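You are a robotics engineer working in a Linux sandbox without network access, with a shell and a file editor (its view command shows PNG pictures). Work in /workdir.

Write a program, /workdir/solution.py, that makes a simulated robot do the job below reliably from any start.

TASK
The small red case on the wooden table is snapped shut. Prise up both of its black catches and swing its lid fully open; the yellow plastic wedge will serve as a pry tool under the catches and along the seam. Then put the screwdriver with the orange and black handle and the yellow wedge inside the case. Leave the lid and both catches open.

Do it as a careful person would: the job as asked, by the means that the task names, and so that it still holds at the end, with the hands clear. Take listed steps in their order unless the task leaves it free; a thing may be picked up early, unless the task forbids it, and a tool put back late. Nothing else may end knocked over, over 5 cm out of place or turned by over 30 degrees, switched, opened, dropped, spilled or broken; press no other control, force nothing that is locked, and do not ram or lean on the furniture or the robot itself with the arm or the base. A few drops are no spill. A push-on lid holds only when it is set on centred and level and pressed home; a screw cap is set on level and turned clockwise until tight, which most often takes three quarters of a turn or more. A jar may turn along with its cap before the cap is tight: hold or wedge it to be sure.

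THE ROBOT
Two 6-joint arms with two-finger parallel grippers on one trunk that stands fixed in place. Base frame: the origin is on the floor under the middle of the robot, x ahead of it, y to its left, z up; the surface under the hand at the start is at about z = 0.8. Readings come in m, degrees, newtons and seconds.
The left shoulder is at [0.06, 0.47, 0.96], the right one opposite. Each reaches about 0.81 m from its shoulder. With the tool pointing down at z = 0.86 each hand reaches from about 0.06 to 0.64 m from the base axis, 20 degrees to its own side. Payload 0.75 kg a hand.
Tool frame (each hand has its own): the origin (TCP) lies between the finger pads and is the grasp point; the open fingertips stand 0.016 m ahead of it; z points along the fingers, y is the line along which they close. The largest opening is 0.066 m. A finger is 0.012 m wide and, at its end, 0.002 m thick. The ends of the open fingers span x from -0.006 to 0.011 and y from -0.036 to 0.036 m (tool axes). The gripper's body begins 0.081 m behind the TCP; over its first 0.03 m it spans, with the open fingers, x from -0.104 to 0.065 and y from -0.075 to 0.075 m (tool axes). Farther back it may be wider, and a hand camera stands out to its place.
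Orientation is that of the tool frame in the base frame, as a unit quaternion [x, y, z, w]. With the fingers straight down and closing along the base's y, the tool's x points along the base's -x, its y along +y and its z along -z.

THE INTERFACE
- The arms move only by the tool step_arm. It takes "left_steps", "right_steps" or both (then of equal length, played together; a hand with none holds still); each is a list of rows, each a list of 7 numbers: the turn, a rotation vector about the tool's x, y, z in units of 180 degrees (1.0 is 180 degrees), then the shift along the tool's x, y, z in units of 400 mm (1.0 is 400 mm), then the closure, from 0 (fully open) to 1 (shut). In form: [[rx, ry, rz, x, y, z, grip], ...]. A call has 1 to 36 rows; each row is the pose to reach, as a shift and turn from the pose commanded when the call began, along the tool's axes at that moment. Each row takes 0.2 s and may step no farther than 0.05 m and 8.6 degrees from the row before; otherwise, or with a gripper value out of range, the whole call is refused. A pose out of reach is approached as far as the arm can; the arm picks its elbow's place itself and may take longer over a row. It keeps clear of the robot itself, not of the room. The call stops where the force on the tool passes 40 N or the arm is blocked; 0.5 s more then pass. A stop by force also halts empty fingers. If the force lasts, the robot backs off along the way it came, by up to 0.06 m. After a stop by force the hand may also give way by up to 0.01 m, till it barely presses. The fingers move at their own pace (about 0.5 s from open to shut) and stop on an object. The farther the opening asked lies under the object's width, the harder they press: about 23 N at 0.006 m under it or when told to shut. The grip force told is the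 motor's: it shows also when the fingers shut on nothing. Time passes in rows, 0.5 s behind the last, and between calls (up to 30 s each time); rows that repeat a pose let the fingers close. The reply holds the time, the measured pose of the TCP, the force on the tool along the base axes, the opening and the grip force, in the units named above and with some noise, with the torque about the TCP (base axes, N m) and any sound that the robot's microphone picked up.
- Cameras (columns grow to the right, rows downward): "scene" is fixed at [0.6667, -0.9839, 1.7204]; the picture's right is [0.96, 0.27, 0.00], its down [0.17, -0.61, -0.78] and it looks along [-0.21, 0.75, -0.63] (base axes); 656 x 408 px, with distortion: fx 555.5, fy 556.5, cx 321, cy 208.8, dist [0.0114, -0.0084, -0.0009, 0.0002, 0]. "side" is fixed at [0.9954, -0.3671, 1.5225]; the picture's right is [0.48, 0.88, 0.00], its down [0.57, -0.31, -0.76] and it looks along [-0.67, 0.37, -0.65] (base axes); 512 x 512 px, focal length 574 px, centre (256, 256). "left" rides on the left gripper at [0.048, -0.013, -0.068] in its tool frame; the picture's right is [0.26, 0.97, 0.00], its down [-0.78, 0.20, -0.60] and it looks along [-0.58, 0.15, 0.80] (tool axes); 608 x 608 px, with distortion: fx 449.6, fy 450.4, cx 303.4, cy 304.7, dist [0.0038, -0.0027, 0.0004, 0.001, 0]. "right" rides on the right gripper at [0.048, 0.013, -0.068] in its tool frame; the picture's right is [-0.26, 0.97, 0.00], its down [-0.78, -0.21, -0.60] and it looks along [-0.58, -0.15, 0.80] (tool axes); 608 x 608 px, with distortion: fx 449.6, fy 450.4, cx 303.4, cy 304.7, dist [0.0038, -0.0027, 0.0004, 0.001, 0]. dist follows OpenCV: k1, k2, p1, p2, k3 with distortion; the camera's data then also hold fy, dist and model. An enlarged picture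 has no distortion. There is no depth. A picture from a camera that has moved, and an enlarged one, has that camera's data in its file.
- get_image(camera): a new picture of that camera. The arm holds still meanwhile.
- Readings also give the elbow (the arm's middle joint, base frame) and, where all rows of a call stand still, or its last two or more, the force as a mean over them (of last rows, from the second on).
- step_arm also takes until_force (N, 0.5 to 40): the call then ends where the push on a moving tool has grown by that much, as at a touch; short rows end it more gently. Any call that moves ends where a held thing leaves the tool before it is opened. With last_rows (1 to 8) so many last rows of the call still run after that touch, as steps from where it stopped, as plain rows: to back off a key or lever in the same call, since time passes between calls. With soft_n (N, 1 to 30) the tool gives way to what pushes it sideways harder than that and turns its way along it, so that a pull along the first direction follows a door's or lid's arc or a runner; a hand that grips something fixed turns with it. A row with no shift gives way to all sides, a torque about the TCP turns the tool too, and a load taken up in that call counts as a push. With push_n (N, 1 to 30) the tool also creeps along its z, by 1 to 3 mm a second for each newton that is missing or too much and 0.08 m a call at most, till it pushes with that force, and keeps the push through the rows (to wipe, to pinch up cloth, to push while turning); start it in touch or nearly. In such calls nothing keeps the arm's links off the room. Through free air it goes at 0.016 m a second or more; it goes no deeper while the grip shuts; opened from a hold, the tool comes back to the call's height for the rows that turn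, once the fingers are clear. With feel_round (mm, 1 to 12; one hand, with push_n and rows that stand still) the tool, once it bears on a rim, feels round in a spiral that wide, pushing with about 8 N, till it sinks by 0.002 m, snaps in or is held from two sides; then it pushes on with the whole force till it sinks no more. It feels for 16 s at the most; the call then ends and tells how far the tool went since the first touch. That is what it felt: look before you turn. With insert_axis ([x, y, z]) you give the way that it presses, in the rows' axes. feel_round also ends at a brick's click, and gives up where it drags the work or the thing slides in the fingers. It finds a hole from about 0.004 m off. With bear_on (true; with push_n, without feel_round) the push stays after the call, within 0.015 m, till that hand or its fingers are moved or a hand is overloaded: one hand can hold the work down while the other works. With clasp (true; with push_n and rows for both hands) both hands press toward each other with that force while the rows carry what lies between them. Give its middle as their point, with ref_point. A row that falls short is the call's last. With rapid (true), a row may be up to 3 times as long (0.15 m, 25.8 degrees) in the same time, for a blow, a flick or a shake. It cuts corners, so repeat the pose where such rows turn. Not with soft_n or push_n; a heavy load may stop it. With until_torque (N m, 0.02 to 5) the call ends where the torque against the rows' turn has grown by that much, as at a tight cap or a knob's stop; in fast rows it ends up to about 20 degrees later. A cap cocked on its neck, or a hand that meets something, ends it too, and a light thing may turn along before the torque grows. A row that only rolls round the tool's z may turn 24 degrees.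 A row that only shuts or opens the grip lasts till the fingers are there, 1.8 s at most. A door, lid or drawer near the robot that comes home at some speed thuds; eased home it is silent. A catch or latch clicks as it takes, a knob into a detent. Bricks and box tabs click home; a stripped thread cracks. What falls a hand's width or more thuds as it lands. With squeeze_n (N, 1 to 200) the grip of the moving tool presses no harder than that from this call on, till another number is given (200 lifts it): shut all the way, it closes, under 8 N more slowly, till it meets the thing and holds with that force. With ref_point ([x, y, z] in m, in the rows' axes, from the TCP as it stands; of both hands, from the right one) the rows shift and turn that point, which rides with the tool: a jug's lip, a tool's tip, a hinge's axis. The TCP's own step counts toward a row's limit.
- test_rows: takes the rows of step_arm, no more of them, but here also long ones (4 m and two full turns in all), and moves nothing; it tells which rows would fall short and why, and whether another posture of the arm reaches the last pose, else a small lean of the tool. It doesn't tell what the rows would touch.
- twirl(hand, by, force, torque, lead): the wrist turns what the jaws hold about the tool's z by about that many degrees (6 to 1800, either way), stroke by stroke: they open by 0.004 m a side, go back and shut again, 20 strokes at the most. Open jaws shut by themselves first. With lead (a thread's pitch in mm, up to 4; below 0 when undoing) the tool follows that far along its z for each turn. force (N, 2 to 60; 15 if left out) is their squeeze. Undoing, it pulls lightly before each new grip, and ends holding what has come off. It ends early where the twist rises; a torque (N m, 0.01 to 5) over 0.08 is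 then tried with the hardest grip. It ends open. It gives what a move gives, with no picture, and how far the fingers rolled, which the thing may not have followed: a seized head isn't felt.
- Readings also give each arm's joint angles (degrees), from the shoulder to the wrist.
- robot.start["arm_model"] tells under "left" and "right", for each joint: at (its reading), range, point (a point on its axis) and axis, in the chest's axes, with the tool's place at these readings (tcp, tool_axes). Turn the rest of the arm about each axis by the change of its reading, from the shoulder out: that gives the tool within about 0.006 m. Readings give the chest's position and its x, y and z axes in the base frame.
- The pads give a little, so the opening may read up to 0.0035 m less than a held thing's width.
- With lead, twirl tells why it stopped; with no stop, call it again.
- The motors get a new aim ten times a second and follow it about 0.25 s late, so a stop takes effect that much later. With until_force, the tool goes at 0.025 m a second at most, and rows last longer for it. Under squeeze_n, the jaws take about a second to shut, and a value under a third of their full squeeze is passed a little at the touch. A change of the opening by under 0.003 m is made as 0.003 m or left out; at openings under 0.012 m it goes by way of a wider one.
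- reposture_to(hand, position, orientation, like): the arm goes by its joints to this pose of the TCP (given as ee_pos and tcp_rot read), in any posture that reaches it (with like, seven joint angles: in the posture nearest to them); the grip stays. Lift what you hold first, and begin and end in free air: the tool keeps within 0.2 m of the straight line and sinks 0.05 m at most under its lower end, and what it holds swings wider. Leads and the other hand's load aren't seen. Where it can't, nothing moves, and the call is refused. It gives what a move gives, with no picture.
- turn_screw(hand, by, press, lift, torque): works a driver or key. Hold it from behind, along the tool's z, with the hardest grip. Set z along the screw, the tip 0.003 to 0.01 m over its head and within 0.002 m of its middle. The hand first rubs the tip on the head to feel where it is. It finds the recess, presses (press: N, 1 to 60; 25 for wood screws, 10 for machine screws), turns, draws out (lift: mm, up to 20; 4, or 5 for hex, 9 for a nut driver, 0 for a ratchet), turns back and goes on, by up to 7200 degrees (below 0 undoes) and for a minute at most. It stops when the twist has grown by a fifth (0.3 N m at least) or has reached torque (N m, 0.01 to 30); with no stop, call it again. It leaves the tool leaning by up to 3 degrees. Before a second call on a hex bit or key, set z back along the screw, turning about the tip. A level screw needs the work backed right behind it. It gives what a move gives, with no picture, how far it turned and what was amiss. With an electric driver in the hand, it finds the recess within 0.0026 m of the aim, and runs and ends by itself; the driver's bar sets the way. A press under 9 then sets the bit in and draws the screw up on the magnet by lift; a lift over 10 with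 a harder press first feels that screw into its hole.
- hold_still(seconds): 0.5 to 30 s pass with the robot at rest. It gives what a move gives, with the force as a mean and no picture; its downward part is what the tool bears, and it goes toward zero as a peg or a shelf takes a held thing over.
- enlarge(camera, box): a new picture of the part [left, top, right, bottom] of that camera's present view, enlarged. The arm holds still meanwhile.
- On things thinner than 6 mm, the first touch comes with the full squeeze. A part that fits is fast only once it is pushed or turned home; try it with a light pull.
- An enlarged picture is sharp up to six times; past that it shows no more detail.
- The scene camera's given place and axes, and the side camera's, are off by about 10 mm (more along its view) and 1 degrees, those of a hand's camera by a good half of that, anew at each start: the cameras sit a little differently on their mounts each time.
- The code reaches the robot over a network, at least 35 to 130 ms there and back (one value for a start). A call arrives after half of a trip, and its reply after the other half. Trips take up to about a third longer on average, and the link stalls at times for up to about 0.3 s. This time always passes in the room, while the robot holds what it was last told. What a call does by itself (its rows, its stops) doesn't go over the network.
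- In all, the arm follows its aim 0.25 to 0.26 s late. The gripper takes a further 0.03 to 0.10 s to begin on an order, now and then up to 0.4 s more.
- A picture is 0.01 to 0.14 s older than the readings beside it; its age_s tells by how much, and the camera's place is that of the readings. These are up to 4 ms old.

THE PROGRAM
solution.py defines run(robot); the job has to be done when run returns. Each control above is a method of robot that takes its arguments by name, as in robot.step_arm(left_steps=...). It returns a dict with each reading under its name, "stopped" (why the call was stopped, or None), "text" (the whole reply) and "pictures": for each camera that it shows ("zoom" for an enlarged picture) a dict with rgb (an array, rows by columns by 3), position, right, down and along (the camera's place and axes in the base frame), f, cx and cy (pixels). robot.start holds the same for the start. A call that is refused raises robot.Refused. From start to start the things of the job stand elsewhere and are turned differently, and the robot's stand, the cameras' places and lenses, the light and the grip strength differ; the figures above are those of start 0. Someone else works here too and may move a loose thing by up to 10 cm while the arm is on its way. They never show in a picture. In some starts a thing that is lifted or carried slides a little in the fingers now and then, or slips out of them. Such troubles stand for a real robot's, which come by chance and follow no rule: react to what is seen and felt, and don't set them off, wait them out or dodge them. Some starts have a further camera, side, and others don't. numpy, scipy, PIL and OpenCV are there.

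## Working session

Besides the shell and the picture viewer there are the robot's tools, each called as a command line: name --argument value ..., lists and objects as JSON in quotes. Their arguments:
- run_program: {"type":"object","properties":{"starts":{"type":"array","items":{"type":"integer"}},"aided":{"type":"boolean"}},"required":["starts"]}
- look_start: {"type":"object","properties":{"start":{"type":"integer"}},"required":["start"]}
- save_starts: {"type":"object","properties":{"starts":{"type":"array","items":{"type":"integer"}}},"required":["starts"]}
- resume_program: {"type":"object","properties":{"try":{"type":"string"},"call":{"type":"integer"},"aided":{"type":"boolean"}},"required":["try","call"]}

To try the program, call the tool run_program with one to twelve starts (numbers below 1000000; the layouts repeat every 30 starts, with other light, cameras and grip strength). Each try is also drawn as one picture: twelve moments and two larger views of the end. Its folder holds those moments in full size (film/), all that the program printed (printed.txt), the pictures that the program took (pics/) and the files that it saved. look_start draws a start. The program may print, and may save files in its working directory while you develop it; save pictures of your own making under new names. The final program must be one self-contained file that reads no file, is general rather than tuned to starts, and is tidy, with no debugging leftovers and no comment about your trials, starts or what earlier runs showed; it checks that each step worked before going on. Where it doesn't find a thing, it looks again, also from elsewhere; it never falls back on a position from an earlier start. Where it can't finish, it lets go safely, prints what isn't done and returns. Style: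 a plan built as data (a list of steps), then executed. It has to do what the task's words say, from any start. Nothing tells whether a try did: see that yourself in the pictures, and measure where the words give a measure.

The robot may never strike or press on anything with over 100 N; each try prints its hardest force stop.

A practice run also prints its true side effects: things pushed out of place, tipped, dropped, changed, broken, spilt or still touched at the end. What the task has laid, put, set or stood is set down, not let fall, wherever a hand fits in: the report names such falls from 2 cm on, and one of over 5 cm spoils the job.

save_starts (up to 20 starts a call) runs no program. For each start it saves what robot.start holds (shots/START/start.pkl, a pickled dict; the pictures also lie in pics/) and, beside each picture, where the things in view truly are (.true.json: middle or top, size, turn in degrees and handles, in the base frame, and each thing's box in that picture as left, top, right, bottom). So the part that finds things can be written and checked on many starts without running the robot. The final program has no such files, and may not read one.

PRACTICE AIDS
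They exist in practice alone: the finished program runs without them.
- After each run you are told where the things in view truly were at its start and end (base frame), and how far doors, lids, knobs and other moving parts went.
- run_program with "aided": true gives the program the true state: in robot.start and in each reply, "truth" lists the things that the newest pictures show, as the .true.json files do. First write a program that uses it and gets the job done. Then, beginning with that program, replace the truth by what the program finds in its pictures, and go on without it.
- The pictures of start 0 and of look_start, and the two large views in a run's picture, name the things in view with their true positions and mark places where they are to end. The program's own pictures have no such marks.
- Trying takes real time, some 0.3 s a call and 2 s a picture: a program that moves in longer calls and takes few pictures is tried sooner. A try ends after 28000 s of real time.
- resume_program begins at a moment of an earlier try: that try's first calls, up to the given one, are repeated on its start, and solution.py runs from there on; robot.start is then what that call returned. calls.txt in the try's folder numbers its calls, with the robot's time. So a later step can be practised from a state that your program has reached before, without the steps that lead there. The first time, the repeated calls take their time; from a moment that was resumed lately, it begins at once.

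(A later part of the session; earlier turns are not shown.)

run_program --starts '[181,182,183,185,186,187,189,190,192,194,197,198]' --aided true

```text
start 181: the program ran to its end; ended at 804 s after 380 calls; force stops 0; side effects: none; picture: runs/029_start181/film.png
truly, at the start (base frame, m): bit case left catch middle [0.37, 0.074, 0.852], turned to -0.0 degrees (shut 0.0, open 80.0); bit case right catch middle [0.37, -0.081, 0.852], turned to -0.0 degrees (shut 0.0, open 80.0); bit case lid middle [0.47, -0.004, 0.856], turned to -0.0 degrees (shut 0.0, open 105.0); cross screwdriver middle [0.333, 0.174, 0.815], turned 86.0 degrees; tile wedge middle [0.38, -0.203, 0.807], turned -136.0 degrees; bit case middle [0.47, -0.004, 0.821], turned -90.0 degrees
truly, at the end (base frame, m): bit case left catch middle [0.341, 0.071, 0.828], turned to 80.0 degrees (shut 0.0, open 80.0); bit case right catch middle [0.344, -0.084, 0.828], turned to 80.0 degrees (shut 0.0, open 80.0); bit case lid middle [0.608, -0.002, 0.935], turned to 105.0 degrees (shut 0.0, open 105.0); cross screwdriver middle [0.535, 0.004, 0.813], turned -81.0 degrees; bit case inside top [0.473, -0.004, 0.805], turned -89.0 degrees; tile wedge middle [0.494, -0.071, 0.812], turned 63.0 degrees; hammer middle [0.33, -0.454, 0.816], turned -90.0 degrees; cotton rag middle [0.59, -0.499, 0.801], its own corners [[0.473, -0.384, 0.801], [0.471, -0.617, 0.801], [0.709, -0.615, 0.801], [0.707, -0.381, 0.801]], 99% lying open; tape measure middle [0.33, -0.78, 0.833], turned -90.0 degrees
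truly, parts that move: bit case left catch turns from 0 (shut) to 80 (open) degrees: -0 at the start, -0 to 80 on the way, 80 at the end; bit case right catch turns from 0 (shut) to 80 (open) degrees: -0 at the start, -0 to 80 on the way, 80 at the end; bit case lid turns from 0 (shut) to 105 (open) degrees: -0 at the start, -0 to 105 on the way, 105 at the end
!! 50: Could not clear the way of the catches: the screwdriver is not where it was
scen lid handle
scen inside left wall
scen on bits

start 182: the program ran to its end; ended at 558 s after 268 calls; force stops 0; side effects: wedge was dropped, not set down; tile wedge was let fall 6 cm into its place; picture: runs/029_start182/film.png
truly, at the start (base frame, m): bit case left catch middle [0.42, 0.124, 0.852], turned to -0.0 degrees (shut 0.0, open 80.0); bit case right catch middle [0.42, -0.031, 0.852], turned to -0.0 degrees (shut 0.0, open 80.0); bit case lid middle [0.519, 0.046, 0.856], turned to -0.0 degrees (shut 0.0, open 105.0); cross screwdriver middle [0.363, 0.267, 0.815], turned 173.0 degrees; tile wedge middle [0.576, -0.19, 0.807], turned 63.0 degrees; bit case middle [0.52, 0.046, 0.821], turned -90.0 degrees
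truly, at the end (base frame, m): bit case left catch middle [0.393, 0.123, 0.828], turned to 80.0 degrees (shut 0.0, open 80.0); bit case right catch middle [0.397, -0.032, 0.828], turned to 80.0 degrees (shut 0.0, open 80.0); bit case lid middle [0.661, 0.052, 0.935], turned to 105.0 degrees (shut 0.0, open 105.0); cross screwdriver middle [0.595, 0.038, 0.813], turned -80.0 degrees; bit case inside top [0.525, 0.048, 0.805], turned -89.0 degrees; tile wedge middle [0.517, -0.057, 0.812], turned -178.0 degrees; hammer middle [0.38, -0.404, 0.816], turned -90.0 degrees; tape measure middle [0.38, -0.73, 0.833], turned -90.0 degrees; cotton rag middle [0.64, -0.449, 0.801], its own corners [[0.524, -0.334, 0.801], [0.521, -0.567, 0.801], [0.759, -0.565, 0.801], [0.758, -0.331, 0.801]], 99% lying open
truly, parts that move: bit case left catch turns from 0 (shut) to 80 (open) degrees: -0 at the start, -0 to 80 on the way, 80 at the end; bit case right catch turns from 0 (shut) to 80 (open) degrees: -0 at the start, -0 to 80 on the way, 80 at the end; bit case lid turns from 0 (shut) to 105 (open) degrees: -0 at the start, -0 to 105 on the way, 105 at the end
scen lid far
scen at side handle
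scen inside right wall

start 183: the program ran to its end; ended at 974 s after 405 calls; force stops 0; side effects: tile wedge was let fall 3 cm into its place; picture: runs/029_start183/film.png
truly, at the start (base frame, m): bit case left catch middle [0.37, 0.018, 0.852], turned to -0.0 degrees (shut 0.0, open 80.0); bit case right catch middle [0.37, -0.137, 0.852], turned to -0.0 degrees (shut 0.0, open 80.0); bit case lid middle [0.47, -0.06, 0.856], turned to -0.0 degrees (shut 0.0, open 105.0); cross screwdriver middle [0.336, 0.206, 0.815], turned 59.0 degrees; tile wedge middle [0.442, -0.394, 0.807], turned 83.0 degrees; bit case middle [0.47, -0.06, 0.821], turned -90.0 degrees
truly, at the end (base frame, m): bit case left catch middle [0.334, 0.013, 0.828], turned to 80.0 degrees (shut 0.0, open 80.0); bit case right catch middle [0.333, -0.142, 0.828], turned to 80.0 degrees (shut 0.0, open 80.0); bit case lid middle [0.599, -0.066, 0.935], turned to 105.0 degrees (shut 0.0, open 105.0); cross screwdriver middle [0.538, -0.056, 0.813], turned -81.0 degrees; bit case inside top [0.464, -0.065, 0.805], turned -90.0 degrees; tile wedge middle [0.382, -0.105, 0.816], turned -75.0 degrees; hammer middle [0.33, -0.51, 0.816], turned -90.0 degrees; cotton rag middle [0.59, -0.449, 0.801], its own corners [[0.473, -0.334, 0.801], [0.471, -0.567, 0.801], [0.709, -0.565, 0.801], [0.707, -0.331, 0.801]], 99% lying open; tape measure middle [0.33, -0.73, 0.833], turned -90.0 degrees
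truly, parts that move: bit case left catch turns from 0 (shut) to 80 (open) degrees: -0 at the start, -0 to 80 on the way, 80 at the end; bit case right catch turns from 0 (shut) to 80 (open) degrees: -0 at the start, -0 to 80 on the way, 80 at the end; bit case lid turns from 0 (shut) to 105 (open) degrees: -0 at the start, -0 to 105 on the way, 105 at the end
scen on open catch
!! 102: Could not prise up the left catch: the wedge cannot be taken where it lies
!! 140: Could not prise up the left catch: the wedge is not where it was
!! 187: Could not prise up the left catch: the case has moved
scen at side handle
scen inside front wall

start 185: the program ran to its end; ended at 783 s after 379 calls; force stops 0; side effects: bit was pushed out of place; picture: runs/029_start185/film.png
truly, at the start (base frame, m): bit case left catch middle [0.37, 0.12, 0.852], turned to -0.0 degrees (shut 0.0, open 80.0); bit case right catch middle [0.37, -0.035, 0.852], turned to -0.0 degrees (shut 0.0, open 80.0); bit case lid middle [0.47, 0.042, 0.856], turned to -0.0 degrees (shut 0.0, open 105.0); cross screwdriver middle [0.509, 0.251, 0.815], turned 15.0 degrees; tile wedge middle [0.447, -0.154, 0.807], turned -125.0 degrees; bit case middle [0.47, 0.042, 0.821], turned -90.0 degrees
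truly, at the end (base frame, m): bit case left catch middle [0.345, 0.117, 0.828], turned to 80.0 degrees (shut 0.0, open 80.0); bit case right catch middle [0.349, -0.038, 0.828], turned to 80.0 degrees (shut 0.0, open 80.0); bit case lid middle [0.613, 0.046, 0.935], turned to 105.0 degrees (shut 0.0, open 105.0); cross screwdriver middle [0.546, 0.047, 0.818], turned -77.0 degrees; bit case inside top [0.477, 0.043, 0.805], turned -89.0 degrees; tile wedge middle [0.495, -0.03, 0.812], turned -139.0 degrees; hammer middle [0.33, -0.408, 0.816], turned -90.0 degrees; driver bit middle [0.47, 0.272, 0.803], turned -173.0 degrees; cotton rag middle [0.59, -0.449, 0.801], its own corners [[0.473, -0.334, 0.801], [0.471, -0.567, 0.801], [0.709, -0.565, 0.801], [0.707, -0.331, 0.801]], 99% lying open
truly, parts that move: bit case left catch turns from 0 (shut) to 80 (open) degrees: -0 at the start, -0 to 80 on the way, 80 at the end; bit case right catch turns from 0 (shut) to 80 (open) degrees: -0 at the start, -0 to 80 on the way, 80 at the end; bit case lid turns from 0 (shut) to 105 (open) degrees: -0 at the start, -0 to 105 on the way, 105 at the end
scen on edge
scen inside front wall
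!! 290: Could not put the screwdriver inside: the screwdriver sits badly in the fingers
!! 292: Could not put the screwdriver inside: the screwdriver sits badly in the fingers
!! 295: Could not put the screwdriver inside: the screwdriver sits badly in the fingers
scen on bits

start 186: the program ran to its end; ended at 645 s after 289 calls; force stops 0; side effects: none; picture: runs/029_start186/film.png
truly, at the start (base frame, m): bit case left catch middle [0.37, 0.086, 0.852], turned to -0.0 degrees (shut 0.0, open 80.0); bit case right catch middle [0.37, -0.069, 0.852], turned to -0.0 degrees (shut 0.0, open 80.0); bit case lid middle [0.47, 0.008, 0.856], turned to -0.0 degrees (shut 0.0, open 105.0); cross screwdriver middle [0.327, 0.207, 0.815], turned -16.0 degrees; tile wedge middle [0.327, -0.179, 0.807], turned 116.0 degrees; bit case middle [0.47, 0.008, 0.821], turned -90.0 degrees
truly, at the end (base frame, m): bit case left catch middle [0.344, 0.082, 0.828], turned to 80.0 degrees (shut 0.0, open 80.0); bit case right catch middle [0.348, -0.073, 0.828], turned to 80.0 degrees (shut 0.0, open 80.0); bit case lid middle [0.611, 0.012, 0.935], turned to 105.0 degrees (shut 0.0, open 105.0); cross screwdriver middle [0.544, 0.016, 0.82], turned -80.0 degrees; bit case inside top [0.476, 0.008, 0.805], turned -88.0 degrees; tile wedge middle [0.443, 0.07, 0.812], turned 17.0 degrees; hammer middle [0.33, -0.442, 0.816], turned -90.0 degrees; cotton rag middle [0.59, -0.499, 0.801], its own corners [[0.473, -0.384, 0.801], [0.471, -0.617, 0.801], [0.709, -0.615, 0.801], [0.707, -0.381, 0.801]], 99% lying open; tape measure middle [0.33, -0.78, 0.833], turned -90.0 degrees
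truly, parts that move: bit case left catch turns from 0 (shut) to 80 (open) degrees: -0 at the start, -0 to 80 on the way, 80 at the end; bit case right catch turns from 0 (shut) to 80 (open) degrees: -0 at the start, -0 to 80 on the way, 80 at the end; bit case lid turns from 0 (shut) to 105 (open) degrees: -0 at the start, -0 to 105 on the way, 105 at the end
scen outside right wall
scen across wall
scen corner

start 187: the program ran to its end; ended at 689 s after 318 calls; force stops 0; side effects: tile wedge was let fall 5 cm into its place; picture: runs/029_start187/film.png
truly, at the start (base frame, m): bit case left catch middle [0.328, 0.058, 0.852], turned to -0.0 degrees (shut 0.0, open 80.0); bit case right catch middle [0.328, -0.097, 0.852], turned to -0.0 degrees (shut 0.0, open 80.0); bit case lid middle [0.428, -0.02, 0.856], turned to -0.0 degrees (shut 0.0, open 105.0); cross screwdriver middle [0.298, 0.225, 0.815], turned -153.0 degrees; tile wedge middle [0.271, -0.165, 0.807], turned -37.0 degrees; bit case middle [0.428, -0.02, 0.821], turned -90.0 degrees
truly, at the end (base frame, m): bit case left catch middle [0.305, 0.053, 0.828], turned to 80.0 degrees (shut 0.0, open 80.0); bit case right catch middle [0.31, -0.102, 0.828], turned to 80.0 degrees (shut 0.0, open 80.0); bit case lid middle [0.573, -0.016, 0.935], turned to 105.0 degrees (shut 0.0, open 105.0); cross screwdriver middle [0.503, -0.01, 0.818], turned -77.0 degrees; bit case inside top [0.438, -0.02, 0.805], turned -88.0 degrees; tile wedge middle [0.484, -0.064, 0.819], turned 1.0 degrees; driver bit middle [0.437, -0.052, 0.808], turned -128.0 degrees; bit case middle [0.438, -0.02, 0.821], turned -88.0 degrees; driver bit middle [0.462, -0.001, 0.808],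 turned 123.0 degrees; driver bit middle [0.429, -0.03, 0.808], turned 45.0 degrees; driver bit middle [0.411, -0.015, 0.808], turned -113.0 degrees; driver bit middle [0.396, -0.074, 0.808], turned 165.0 degrees; driver bit middle [0.401, -0.009, 0.808], turned 76.0 degrees; cotton rag middle [0.59, -0.449, 0.801], its own corners [[0.473, -0.334, 0.801], [0.471, -0.567, 0.801], [0.709, -0.565, 0.801], [0.707, -0.331, 0.801]], 99% lying open
truly, parts that move: bit case left catch turns from 0 (shut) to 80 (open) degrees: -0 at the start, -0 to 80 on the way, 80 at the end; bit case right catch turns from 0 (shut) to 80 (open) degrees: -0 at the start, -0 to 80 on the way, 80 at the end; bit case lid turns from 0 (shut) to 105 (open) degrees: -0 at the start, -0 to 105 on the way, 105 at the end
scen lid far
scen inside front wall
!! 272: Could not put the screwdriver inside: stopped in row 6 (left hand): the held thing left th
scen on screwdriver
ift(z=0.06) @ arm.pose @ shift(z=-0.02), free=True)
    ~~~~~~~~^^^^^^^^^^^^^^^^^^^^^^^^^^^^^^^^^^^^^^^^^^^^^^^^^^^^^^
  File "/workdir/runs/029_start187/built.py", line 294, in line
    raise Trouble(f"the {self.side} hand cannot reach that far")
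built.Trouble: the right hand cannot reach that far

start 189: the program ran to its end; ended at 575 s after 250 calls; force stops 0; side effects: none; picture: runs/029_start189/film.png
truly, at the start (base frame, m): bit case left catch middle [0.357, 0.058, 0.852], turned to -0.0 degrees (shut 0.0, open 80.0); bit case right catch middle [0.357, -0.097, 0.852], turned to -0.0 degrees (shut 0.0, open 80.0); bit case lid middle [0.457, -0.02, 0.856], turned to -0.0 degrees (shut 0.0, open 105.0); cross screwdriver middle [0.327, 0.238, 0.815], turned 134.0 degrees; tile wedge middle [0.522, -0.283, 0.807], turned -177.0 degrees; bit case middle [0.457, -0.02, 0.821], turned -90.0 degrees
truly, at the end (base frame, m): bit case left catch middle [0.333, 0.056, 0.828], turned to 80.0 degrees (shut 0.0, open 80.0); bit case right catch middle [0.334, -0.099, 0.828], turned to 80.0 degrees (shut 0.0, open 80.0); bit case lid middle [0.599, -0.019, 0.935], turned to 105.0 degrees (shut 0.0, open 105.0); cross screwdriver middle [0.53, -0.012, 0.82], turned -82.0 degrees; bit case inside top [0.463, -0.02, 0.805], turned -90.0 degrees; tile wedge middle [0.481, -0.099, 0.806], turned 28.0 degrees; hammer middle [0.317, -0.47, 0.816], turned -90.0 degrees; tape measure middle [0.38, -0.73, 0.833], turned -90.0 degrees; cotton rag middle [0.64, -0.449, 0.801], its own corners [[0.523, -0.334, 0.801], [0.521, -0.567, 0.801], [0.759, -0.565, 0.801], [0.757, -0.331, 0.801]], 99% lying open
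truly, parts that move: bit case left catch turns from 0 (shut) to 80 (open) degrees: -0 at the start, -0 to 80 on the way, 80 at the end; bit case right catch turns from 0 (shut) to 80 (open) degrees: -0 at the start, -0 to 80 on the way, 80 at the end; bit case lid turns from 0 (shut) to 105 (open) degrees: -0 at the start, -0 to 105 on the way, 105 at the end
scen outside right wall
scen inside left wall
scen inside front wall

start 190: the program ran to its end; ended at 902 s after 424 calls; force stops 0; side effects: none; picture: runs/029_start190/film.png
truly, at the start (base frame, m): bit case left catch middle [0.37, 0.119, 0.852], turned to -0.0 degrees (shut 0.0, open 80.0); bit case right catch middle [0.37, -0.036, 0.852], turned to -0.0 degrees (shut 0.0, open 80.0); bit case lid middle [0.47, 0.041, 0.856], turned to -0.0 degrees (shut 0.0, open 105.0); cross screwdriver middle [0.553, 0.254, 0.815], turned -13.0 degrees; tile wedge middle [0.466, -0.207, 0.807], turned -77.0 degrees; bit case middle [0.47, 0.041, 0.821], turned -90.0 degrees
truly, at the end (base frame, m): bit case left catch middle [0.346, 0.123, 0.828], turned to 80.0 degrees (shut 0.0, open 80.0); bit case right catch middle [0.346, -0.032, 0.828], turned to 80.0 degrees (shut 0.0, open 80.0); bit case lid middle [0.611, 0.046, 0.935], turned to 105.0 degrees (shut 0.0, open 105.0); cross screwdriver middle [0.409, 0.049, 0.82], turned -96.0 degrees; bit case inside top [0.476, 0.046, 0.805], turned -90.0 degrees; tile wedge middle [0.475, -0.047, 0.806], turned 172.0 degrees; hammer middle [0.33, -0.409, 0.816], turned -90.0 degrees; cotton rag middle [0.59, -0.449, 0.801], its own corners [[0.473, -0.334, 0.801], [0.471, -0.567, 0.801], [0.709, -0.565, 0.801], [0.707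, -0.331, 0.801]], 99% lying open
truly, parts that move: bit case left catch turns from 0 (shut) to 80 (open) degrees: -0 at the start, -0 to 80 on the way, 80 at the end; bit case right catch turns from 0 (shut) to 80 (open) degrees: -0 at the start, -0 to 80 on the way, 80 at the end; bit case lid turns from 0 (shut) to 105 (open) degrees: -0 at the start, -0 to 105 on the way, 105 at the end
!! 72: Could not prise up the right catch: the wedge has slid too far in the fingers
scen on open catch
!! 211: Could not prise up the left catch: the wedge has slid too far in the fingers
scen across front
scen corner

start 192: the program ran to its end; ended at 602 s after 269 calls; force stops 0; side effects: none; picture: runs/029_start192/film.png
truly, at the start (base frame, m): bit case left catch middle [0.37, 0.097, 0.852], turned to -0.0 degrees (shut 0.0, open 80.0); bit case right catch middle [0.37, -0.058, 0.852], turned to -0.0 degrees (shut 0.0, open 80.0); bit case lid middle [0.47, 0.019, 0.856], turned to -0.0 degrees (shut 0.0, open 105.0); cross screwdriver middle [0.491, 0.276, 0.815], turned 10.0 degrees; tile wedge middle [0.351, -0.203, 0.807], turned 50.0 degrees; bit case middle [0.47, 0.019, 0.821], turned -90.0 degrees
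truly, at the end (base frame, m): bit case left catch middle [0.345, 0.098, 0.828], turned to 80.0 degrees (shut 0.0, open 80.0); bit case right catch middle [0.367, -0.057, 0.85], turned to 19.9 degrees (shut 0.0, open 80.0); bit case lid middle [0.612, 0.023, 0.935], turned to 105.0 degrees (shut 0.0, open 105.0); cross screwdriver middle [0.539, 0.017, 0.82], turned -87.0 degrees; bit case inside top [0.476, 0.022, 0.805], turned -89.0 degrees; tile wedge middle [0.494, -0.045, 0.812], turned 64.0 degrees; hammer middle [0.33, -0.431, 0.816], turned -90.0 degrees; tape measure middle [0.33, -0.73, 0.833], turned -90.0 degrees; cotton rag middle [0.59, -0.449, 0.801], its own corners [[0.474, -0.334, 0.801], [0.471, -0.567, 0.801], [0.709, -0.565, 0.801], [0.708, -0.331, 0.801]], 99% lying open
truly, parts that move: bit case left catch turns from 0 (shut) to 80 (open) degrees: -0 at the start, -0 to 80 on the way, 80 at the end; bit case right catch turns from 0 (shut) to 80 (open) degrees: -0 at the start, -0 to 80 on the way, 19.9 at the end; bit case lid turns from 0 (shut) to 105 (open) degrees: -0 at the start, -0 to 105 on the way, 105 at the end
scen front between catches
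scen across wall
scen on screwdriver

start 194: the program ran to its end; ended at 692 s after 330 calls; force stops 0; side effects: none; picture: runs/029_start194/film.png
truly, at the start (base frame, m): bit case left catch middle [0.37, 0.096, 0.852], turned to -0.0 degrees (shut 0.0, open 80.0); bit case right catch middle [0.37, -0.059, 0.852], turned to -0.0 degrees (shut 0.0, open 80.0); bit case lid middle [0.47, 0.018, 0.856], turned to -0.0 degrees (shut 0.0, open 105.0); cross screwdriver middle [0.33, 0.252, 0.815], turned -158.0 degrees; tile wedge middle [0.513, -0.233, 0.807], turned 16.0 degrees; bit case middle [0.47, 0.018, 0.821], turned -90.0 degrees
truly, at the end (base frame, m): bit case left catch middle [0.351, 0.094, 0.828], turned to 80.0 degrees (shut 0.0, open 80.0); bit case right catch middle [0.364, -0.06, 0.846], turned to 38.0 degrees (shut 0.0, open 80.0); bit case lid middle [0.617, 0.019, 0.935], turned to 105.0 degrees (shut 0.0, open 105.0); cross screwdriver middle [0.417, 0.026, 0.82], turned -98.0 degrees; bit case inside top [0.481, 0.018, 0.805], turned -90.0 degrees; tile wedge middle [0.527, -0.042, 0.812], turned 107.0 degrees; hammer middle [0.33, -0.432, 0.816], turned -90.0 degrees; tape measure middle [0.33, -0.73, 0.833], turned -90.0 degrees; cotton rag middle [0.59, -0.449, 0.801], its own corners [[0.473, -0.334, 0.801], [0.471, -0.567, 0.801], [0.709, -0.565, 0.801], [0.707, -0.331, 0.801]], 99% lying open
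truly, parts that move: bit case left catch turns from 0 (shut) to 80 (open) degrees: -0 at the start, -0 to 80 on the way, 80 at the end; bit case right catch turns from 0 (shut) to 80 (open) degrees: -0 at the start, -0 to 80 on the way, 38 at the end; bit case lid turns from 0 (shut) to 105 (open) degrees: -0 at the start, -0 to 105 on the way, 105 at the end
scen front between catches
scen on left catch
scen inside right wall

start 197: the program ran to its end; ended at 953 s after 415 calls; force stops 0; side effects: none; picture: runs/029_start197/film.png
truly, at the start (base frame, m): bit case left catch middle [0.37, 0.091, 0.852], turned to -0.0 degrees (shut 0.0, open 80.0); bit case right catch middle [0.37, -0.064, 0.852], turned to -0.0 degrees (shut 0.0, open 80.0); bit case lid middle [0.47, 0.013, 0.856], turned to -0.0 degrees (shut 0.0, open 105.0); cross screwdriver middle [0.358, 0.252, 0.815], turned 155.0 degrees; tile wedge middle [0.489, -0.187, 0.807], turned -114.0 degrees; bit case middle [0.47, 0.013, 0.821], turned -90.0 degrees
truly, at the end (base frame, m): bit case left catch middle [0.331, 0.078, 0.828], turned to 80.0 degrees (shut 0.0, open 80.0); bit case right catch middle [0.337, -0.077, 0.828], turned to 80.0 degrees (shut 0.0, open 80.0); bit case lid middle [0.599, 0.011, 0.935], turned to 105.0 degrees (shut 0.0, open 105.0); cross screwdriver middle [0.527, 0.015, 0.821], turned -77.0 degrees; bit case inside top [0.464, 0.006, 0.805], turned -88.0 degrees; tile wedge middle [0.508, -0.043, 0.806], turned 111.0 degrees; hammer middle [0.33, -0.437, 0.816], turned -90.0 degrees; tape measure middle [0.33, -0.73, 0.833], turned -90.0 degrees; cotton rag middle [0.59, -0.449, 0.801], its own corners [[0.473, -0.334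, 0.801], [0.471, -0.567, 0.801], [0.709, -0.565, 0.801], [0.707, -0.331, 0.801]], 99% lying open
truly, parts that move: bit case left catch turns from 0 (shut) to 80 (open) degrees: -0 at the start, -0 to 80 on the way, 80 at the end; bit case right catch turns from 0 (shut) to 80 (open) degrees: -0 at the start, -0 to 80 on the way, 80 at the end; bit case lid turns from 0 (shut) to 105 (open) degrees: -0 at the start, -0 to 105 on the way, 105 at the end
scen lid handle
scen on left catch
scen on rim
!! 266: Could not put the wedge inside: the fingers did not close on the wedge
!! 289: Could not put the wedge inside: the fingers did not close on the wedge
!! 312: Could not put the wedge inside: the fingers did not close on the wedge
!! 335: Could not put the wedge inside: the fingers did not close on the wedge
!! 358: Could not put the wedge inside: the fingers did not close on the wedge

start 198: the program ran to its end; ended at 593 s after 265 calls; force stops 0; side effects: tile wedge was let fall 4 cm into its place; picture: runs/029_start198/film.png
truly, at the start (base frame, m): bit case left catch middle [0.418, 0.058, 0.852], turned to -0.0 degrees (shut 0.0, open 80.0); bit case right catch middle [0.418, -0.097, 0.852], turned to -0.0 degrees (shut 0.0, open 80.0); bit case lid middle [0.518, -0.02, 0.856], turned to -0.0 degrees (shut 0.0, open 105.0); cross screwdriver middle [0.338, 0.216, 0.815], turned -134.0 degrees; tile wedge middle [0.316, -0.258, 0.807], turned -59.0 degrees; bit case middle [0.518, -0.02, 0.821], turned -90.0 degrees
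truly, at the end (base frame, m): bit case left catch middle [0.39, 0.056, 0.828], turned to 80.0 degrees (shut 0.0, open 80.0); bit case right catch middle [0.392, -0.099, 0.828], turned to 80.0 degrees (shut 0.0, open 80.0); bit case lid middle [0.656, -0.018, 0.935], turned to 105.0 degrees (shut 0.0, open 105.0); cross screwdriver middle [0.581, -0.011, 0.82], turned -81.0 degrees; bit case inside top [0.521, -0.019, 0.805], turned -89.0 degrees; tile wedge middle [0.503, -0.118, 0.806], turned -180.0 degrees; hammer middle [0.378, -0.47, 0.816], turned -90.0 degrees; cotton rag middle [0.59, -0.449, 0.801], its own corners [[0.473, -0.334, 0.801], [0.471, -0.567, 0.801], [0.709, -0.565, 0.801], [0.707, -0.331, 0.801]], 99% lying open; tape measure middle [0.33, -0.73, 0.833], turned -90.0 degrees
truly, parts that move: bit case left catch turns from 0 (shut) to 80 (open) degrees: -0 at the start, -0 to 80 on the way, 80 at the end; bit case right catch turns from 0 (shut) to 80 (open) degrees: -0 at the start, -0 to 80 on the way, 80 at the end; bit case lid turns from 0 (shut) to 105 (open) degrees: -0 at the start, -0 to 105 on the way, 105 at the end
scen on edge
scen across front
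scen on rim
```

```bash
cd /workdir; for s in 182 198 183; do echo "#### $s"; awk '/== step 9/{f=1} f' runs/029_start$s/out.txt | awk '/SCEN/{f=1} f' | grep -v 'learn\|sight_case' | sed -E 's/ dq \[[^]]*\]//; s/ L80.*//' | awk '/fit#/{ if($6>b){b=$6; l=$0}; n++; next} {if(n) print "    fits",n,"best found",b; n=0;b=0; print}' | cut -c1-110 | head -44; done
```

```text
#### 182
** SCEN inside right wall call 245
  [246] t505 r n4 to [ 0.506 -0.056  0.948] err [ 0.3  1.5 -0.8] F [ -2.  -3. -10.] op35.9
  [249] t511 r n14 to [ 0.36 -0.47  1.09] err [-1.3  1.   1.8] F [15.  1.  6.] op43.8
  [251] t527 l n38 to [0.49  0.071 1.007] err [ 2.7  2.  -3.4] F [-14.  19.  -5.] op52.4
  [253] t530 l n6 to [0.49  0.095 1.003] err [-0.1 -0.4 -0.3] F [ 15. -17.   2.] op52.4
  [255] t534 l n12 to [0.36 0.47 1.09] err [-1.1  0.7  3.3] F [15. -1.  7.] op52.4
    search ['scene', 'side'] 1 0.67 [ 0.558 -0.056  0.   ]
  [258] t541 r n26 to [ 0.523 -0.139  0.971] err [-0.2 -0.2 -1.3] F [-21. -15.  -5.] op43.8
    search ['right'] 1 0.38 [ 0.558 -0.041  0.   ]
    fits 6 best found share
  [260] t545 r n7 to [ 0.4   -0.166  1.051] err [ 0.7 -0.3  3.3] F [13. 14.  5.] op43.8
  [262] t548 r n5 to [ 0.52  -0.163  1.051] err [-0.3  0.9 -1.5] F [-20. -16. -10.] op43.8
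  [264] t550 r n3 to [ 0.526 -0.132  0.972] err [0.8 1.  1.6] F [-24. -17.  -8.] op43.8
    search ['right'] 1 0.46 [ 0.558 -0.041  0.   ]
    fits 6 best found share
  [266] t554 r n2 to [ 0.524 -0.123  0.975] err [-0.5  0.1  1.3] F [26. 18.  5.] op43.8
    search ['right'] 1 0.55 [ 0.558 -0.044  0.   ]
    fits 6 best found share
  [268] t558 r n12 to [ 0.36 -0.47  1.09] err [-0.4 -0.9  2.2] F [15.  1.  7.] op43.8
== end 10 at call 268, real 1171s
#### 198
** SCEN on rim call 228
  [229] t500 r n4 to [ 0.483 -0.144  0.927] err [-0.3  0.1 -1.6] F [ 1.  1. -9.] op35.7
  [232] t506 r n12 to [ 0.36 -0.47  1.09] err [-1.8  0.3  1.8] F [14.  1.  5.] op43.8
  [235] t523 l n36 to [0.461 0.025 0.993] err [-0.4 -1.4 -0.6] F [-12.  19.  -4.] op52.2
  [237] t526 l n7 to [0.48  0.026 0.995] err [-0.1 -1.1 -0.7] F [ 14. -18.   1.] op52.2
  [239] t530 l n13 to [0.36 0.47 1.09] err [-0.8  0.6  1.7] F [13. -1.  4.] op52.2
    search ['scene'] 1 0.69 [ 0.537 -0.137  0.   ]
  [241] t537 r n25 to [ 0.532 -0.187  0.976] err [ 0.8  0.5 -0.3] F [-17. -10.  -3.] op43.8
    search ['right'] 1 0.4 [ 0.534 -0.137  0.   ]
    fits 6 best found share
  [243] t542 r n11 to [ 0.384 -0.234  1.054] err [-0.6 -1.1  0.9] F [13. 10.  5.] op43.8
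  [245] t544 r n5 to [ 0.504 -0.234  1.054] err [-0.4  0.1 -1.7] F [-15.  -9.  -8.] op43.8
  [247] t547 r n6 to [ 0.531 -0.173  0.978] err [-0.9  0.9  0.5] F [-22. -12.  -7.] op43.8
    search ['right'] 1 0.45 [ 0.534 -0.137  0.   ]
    fits 6 best found share
  [250] t554 r n16 to [ 0.487 -0.129  0.924] err [-0.4 -1.1 -1.8] F [-1. -1.  3.] op11.8
  [251] t556 r n6 to [ 0.487 -0.129  0.859] err [-0.9 -0.   1.1] F [3. 3. 6.] op11.8
  [252] t560 r n12 to [ 0.481 -0.09   0.844] err [-0.4 -1.8 -6. ] F [-18. -21.   0.] op11.8
  [253] t562 r n4 to [ 0.481 -0.091  0.908] err [ 0.8 -0.  -2.6] F [ 1.  0. -9.] op11.8
  [254] t567 r n14 to [ 0.514 -0.158  0.975] err [-0.   0.8 -2.5] F [24. 16.  4.] op11.8
    search ['right'] 1 0.6 [ 0.54  -0.122  0.   ]
    fits 6 best found share
  [257] t573 r n13 to [ 0.486 -0.125  0.909] err [ 0.5 -1.1 -2. ] F [18. 16. -1.] op11.8
  [258] t576 r n6 to [ 0.486 -0.125  0.844] err [-0.3 -0.3  0.8] F [2. 2. 6.] op11.8
  [259] t579 r n12 to [ 0.479 -0.085  0.829] err [ 0.2 -3.3 -5.2] F [-14. -16.   3.] op11.7
  [260] t581 r n4 to [ 0.479 -0.089  0.894] err [0.2 1.3 1.4] F [10. 11. -5.] op11.8
  [261] t585 r n14 to [ 0.515 -0.147  0.976] err [-0.5  0.5 -0.6] F [ 2.  3. -7.] op11.8
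    search ['right'] 1 0.62 [ 0.537 -0.122  0.   ]
    fits 6 best found share
  [263] t588 r n1 to [ 0.524 -0.18   0.976] err [-1.3  0.9 -2.3] F [23. 14.  2.] op11.8
    search ['right'] 1 0.55 [ 0.537 -0.122  0.   ]
    fits 6 best found share
  [265] t593 r n12 to [ 0.36 -0.47  1.09] err [-0.7 -1.2  1.7] F [14.  0.  5.] op11.8
== end 10 at call 265, real 1198s
#### 183
** SCEN inside front wall call 363
  [364] t872 r n3 to [ 0.385 -0.113  0.931] err [-1.   0.5 -2.1] F [-0.  0. -9.] op36.0
  [367] t878 r n12 to [ 0.36 -0.47  1.09] err [0.3 1.2 0.5] F [14.  1.  5.] op44.0
  [369] t893 l n33 to [ 0.401 -0.017  0.99 ] err [ 1.  -0.4 -0.3] F [-6. 16. -2.] op51.6
  [371] t896 l n7 to [ 0.424 -0.021  0.993] err [-1.  -0.7  0.6] F [ 11. -22.   2.] op51.6
  [373] t901 l n15 to [0.36 0.47 1.09] err [1.8 0.  2.6] F [14. -1.  5.] op51.6
    search ['scene'] 1 0.6 [  0.387  -0.146 276.   ]
  [375] t905 r n11 to [ 0.358 -0.198  0.979] err [-0.8 -1.9 -2.1] F [2. 1. 6.] op44.0
    search ['right'] 1 0.48 [  0.423   0.286 228.   ]
    fits 6 best found share
  [377] t909 r n10 to [0.321 0.113 0.925] err [-0.8 -0.4  3.5] F [ -9. -22.  -2.] op44.0
    search ['right'] 1 0.31 [  0.678   0.385 216.   ]
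    fits 18 best found share
  [379] t917 r n20 to [ 0.332 -0.286  1.07 ] err [-0.4  1.6  1. ] F [ 8. 10.  4.] op44.0
  [381] t919 r n5 to [ 0.452 -0.287  1.07 ] err [-1.   0.7 -0.6] F [-13.  -6.  -5.] op44.0
  [383] t924 r n12 to [ 0.375 -0.196  0.98 ] err [-1.2 -0.8 -1.8] F [2. 1. 4.] op44.0
    search ['right'] 1 0.54 [ 0.462  0.355 84.   ]
    fits 6 best found share
  [385] t927 r n9 to [0.354 0.096 0.924] err [1.  0.1 3.1] F [-10. -23.  -2.] op44.0
    search ['right'] 1 0.55 [  0.399   0.343 252.   ]
    fits 18 best found share
    search ['scene'] 1 0.6 [  0.387  -0.146 276.   ]
  [388] t933 r n9 to [ 0.358 -0.198  0.979] err [-0.9 -0.  -1.8] F [11. 12. -0.] op44.0
    search ['right'] 1 0.49 [  0.426   0.289 228.   ]
    fits 6 best found share
  [390] t937 r n11 to [0.306 0.123 0.925] err [ 0.  -0.6  0.9] F [ -8. -23.  -1.] op44.0
    search ['right'] 1 0.24 [  0.51    0.133 324.   ]
    fits 2 best found share
  [392] t943 r n13 to [ 0.375 -0.197  0.98 ] err [-0.3 -0.4 -2.2] F [12. 12.  0.] op44.0
    search ['right'] 1 0.48 [ 0.462  0.352 84.   ]
    fits 6 best found share
  [394] t947 r n9 to [0.353 0.093 0.924] err [ 0.4 -1.1  2.5] F [-10. -21.  -2.] op44.0
    search ['right'] 1 0.54 [ 0.429  0.43  72.   ]
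    fits 18 best found share
    search ['scene'] 1 0.59 [  0.387  -0.146 276.   ]
  [397] t953 r n9 to [ 0.358 -0.198  0.979] err [-0.   1.7 -1. ] F [12. 12.  0.] op44.0
    search ['right'] 1 0.49 [  0.426   0.292 228.   ]
    fits 6 best found share
  [399] t956 r n9 to [0.32  0.111 0.921] err [ 0.2 -0.4  0.7] F [ -7. -17.   0.] op44.0
    search ['right'] 1 0.29 [  0.66   0.37 216.  ]
    fits 18 best found share
  [401] t965 r n25 to [ 0.388 -0.318  1.072] err [-0.7  1.1  1.2] F [12.  6.  3.] op44.0
    search ['right'] 1 0.49 [  0.393  -0.146 288.   ]
  [403] t970 r n15 to [ 0.373 -0.201  0.98 ] err [-1.4 -1.  -0.9] F [-9. -9. -3.] op44.0
```

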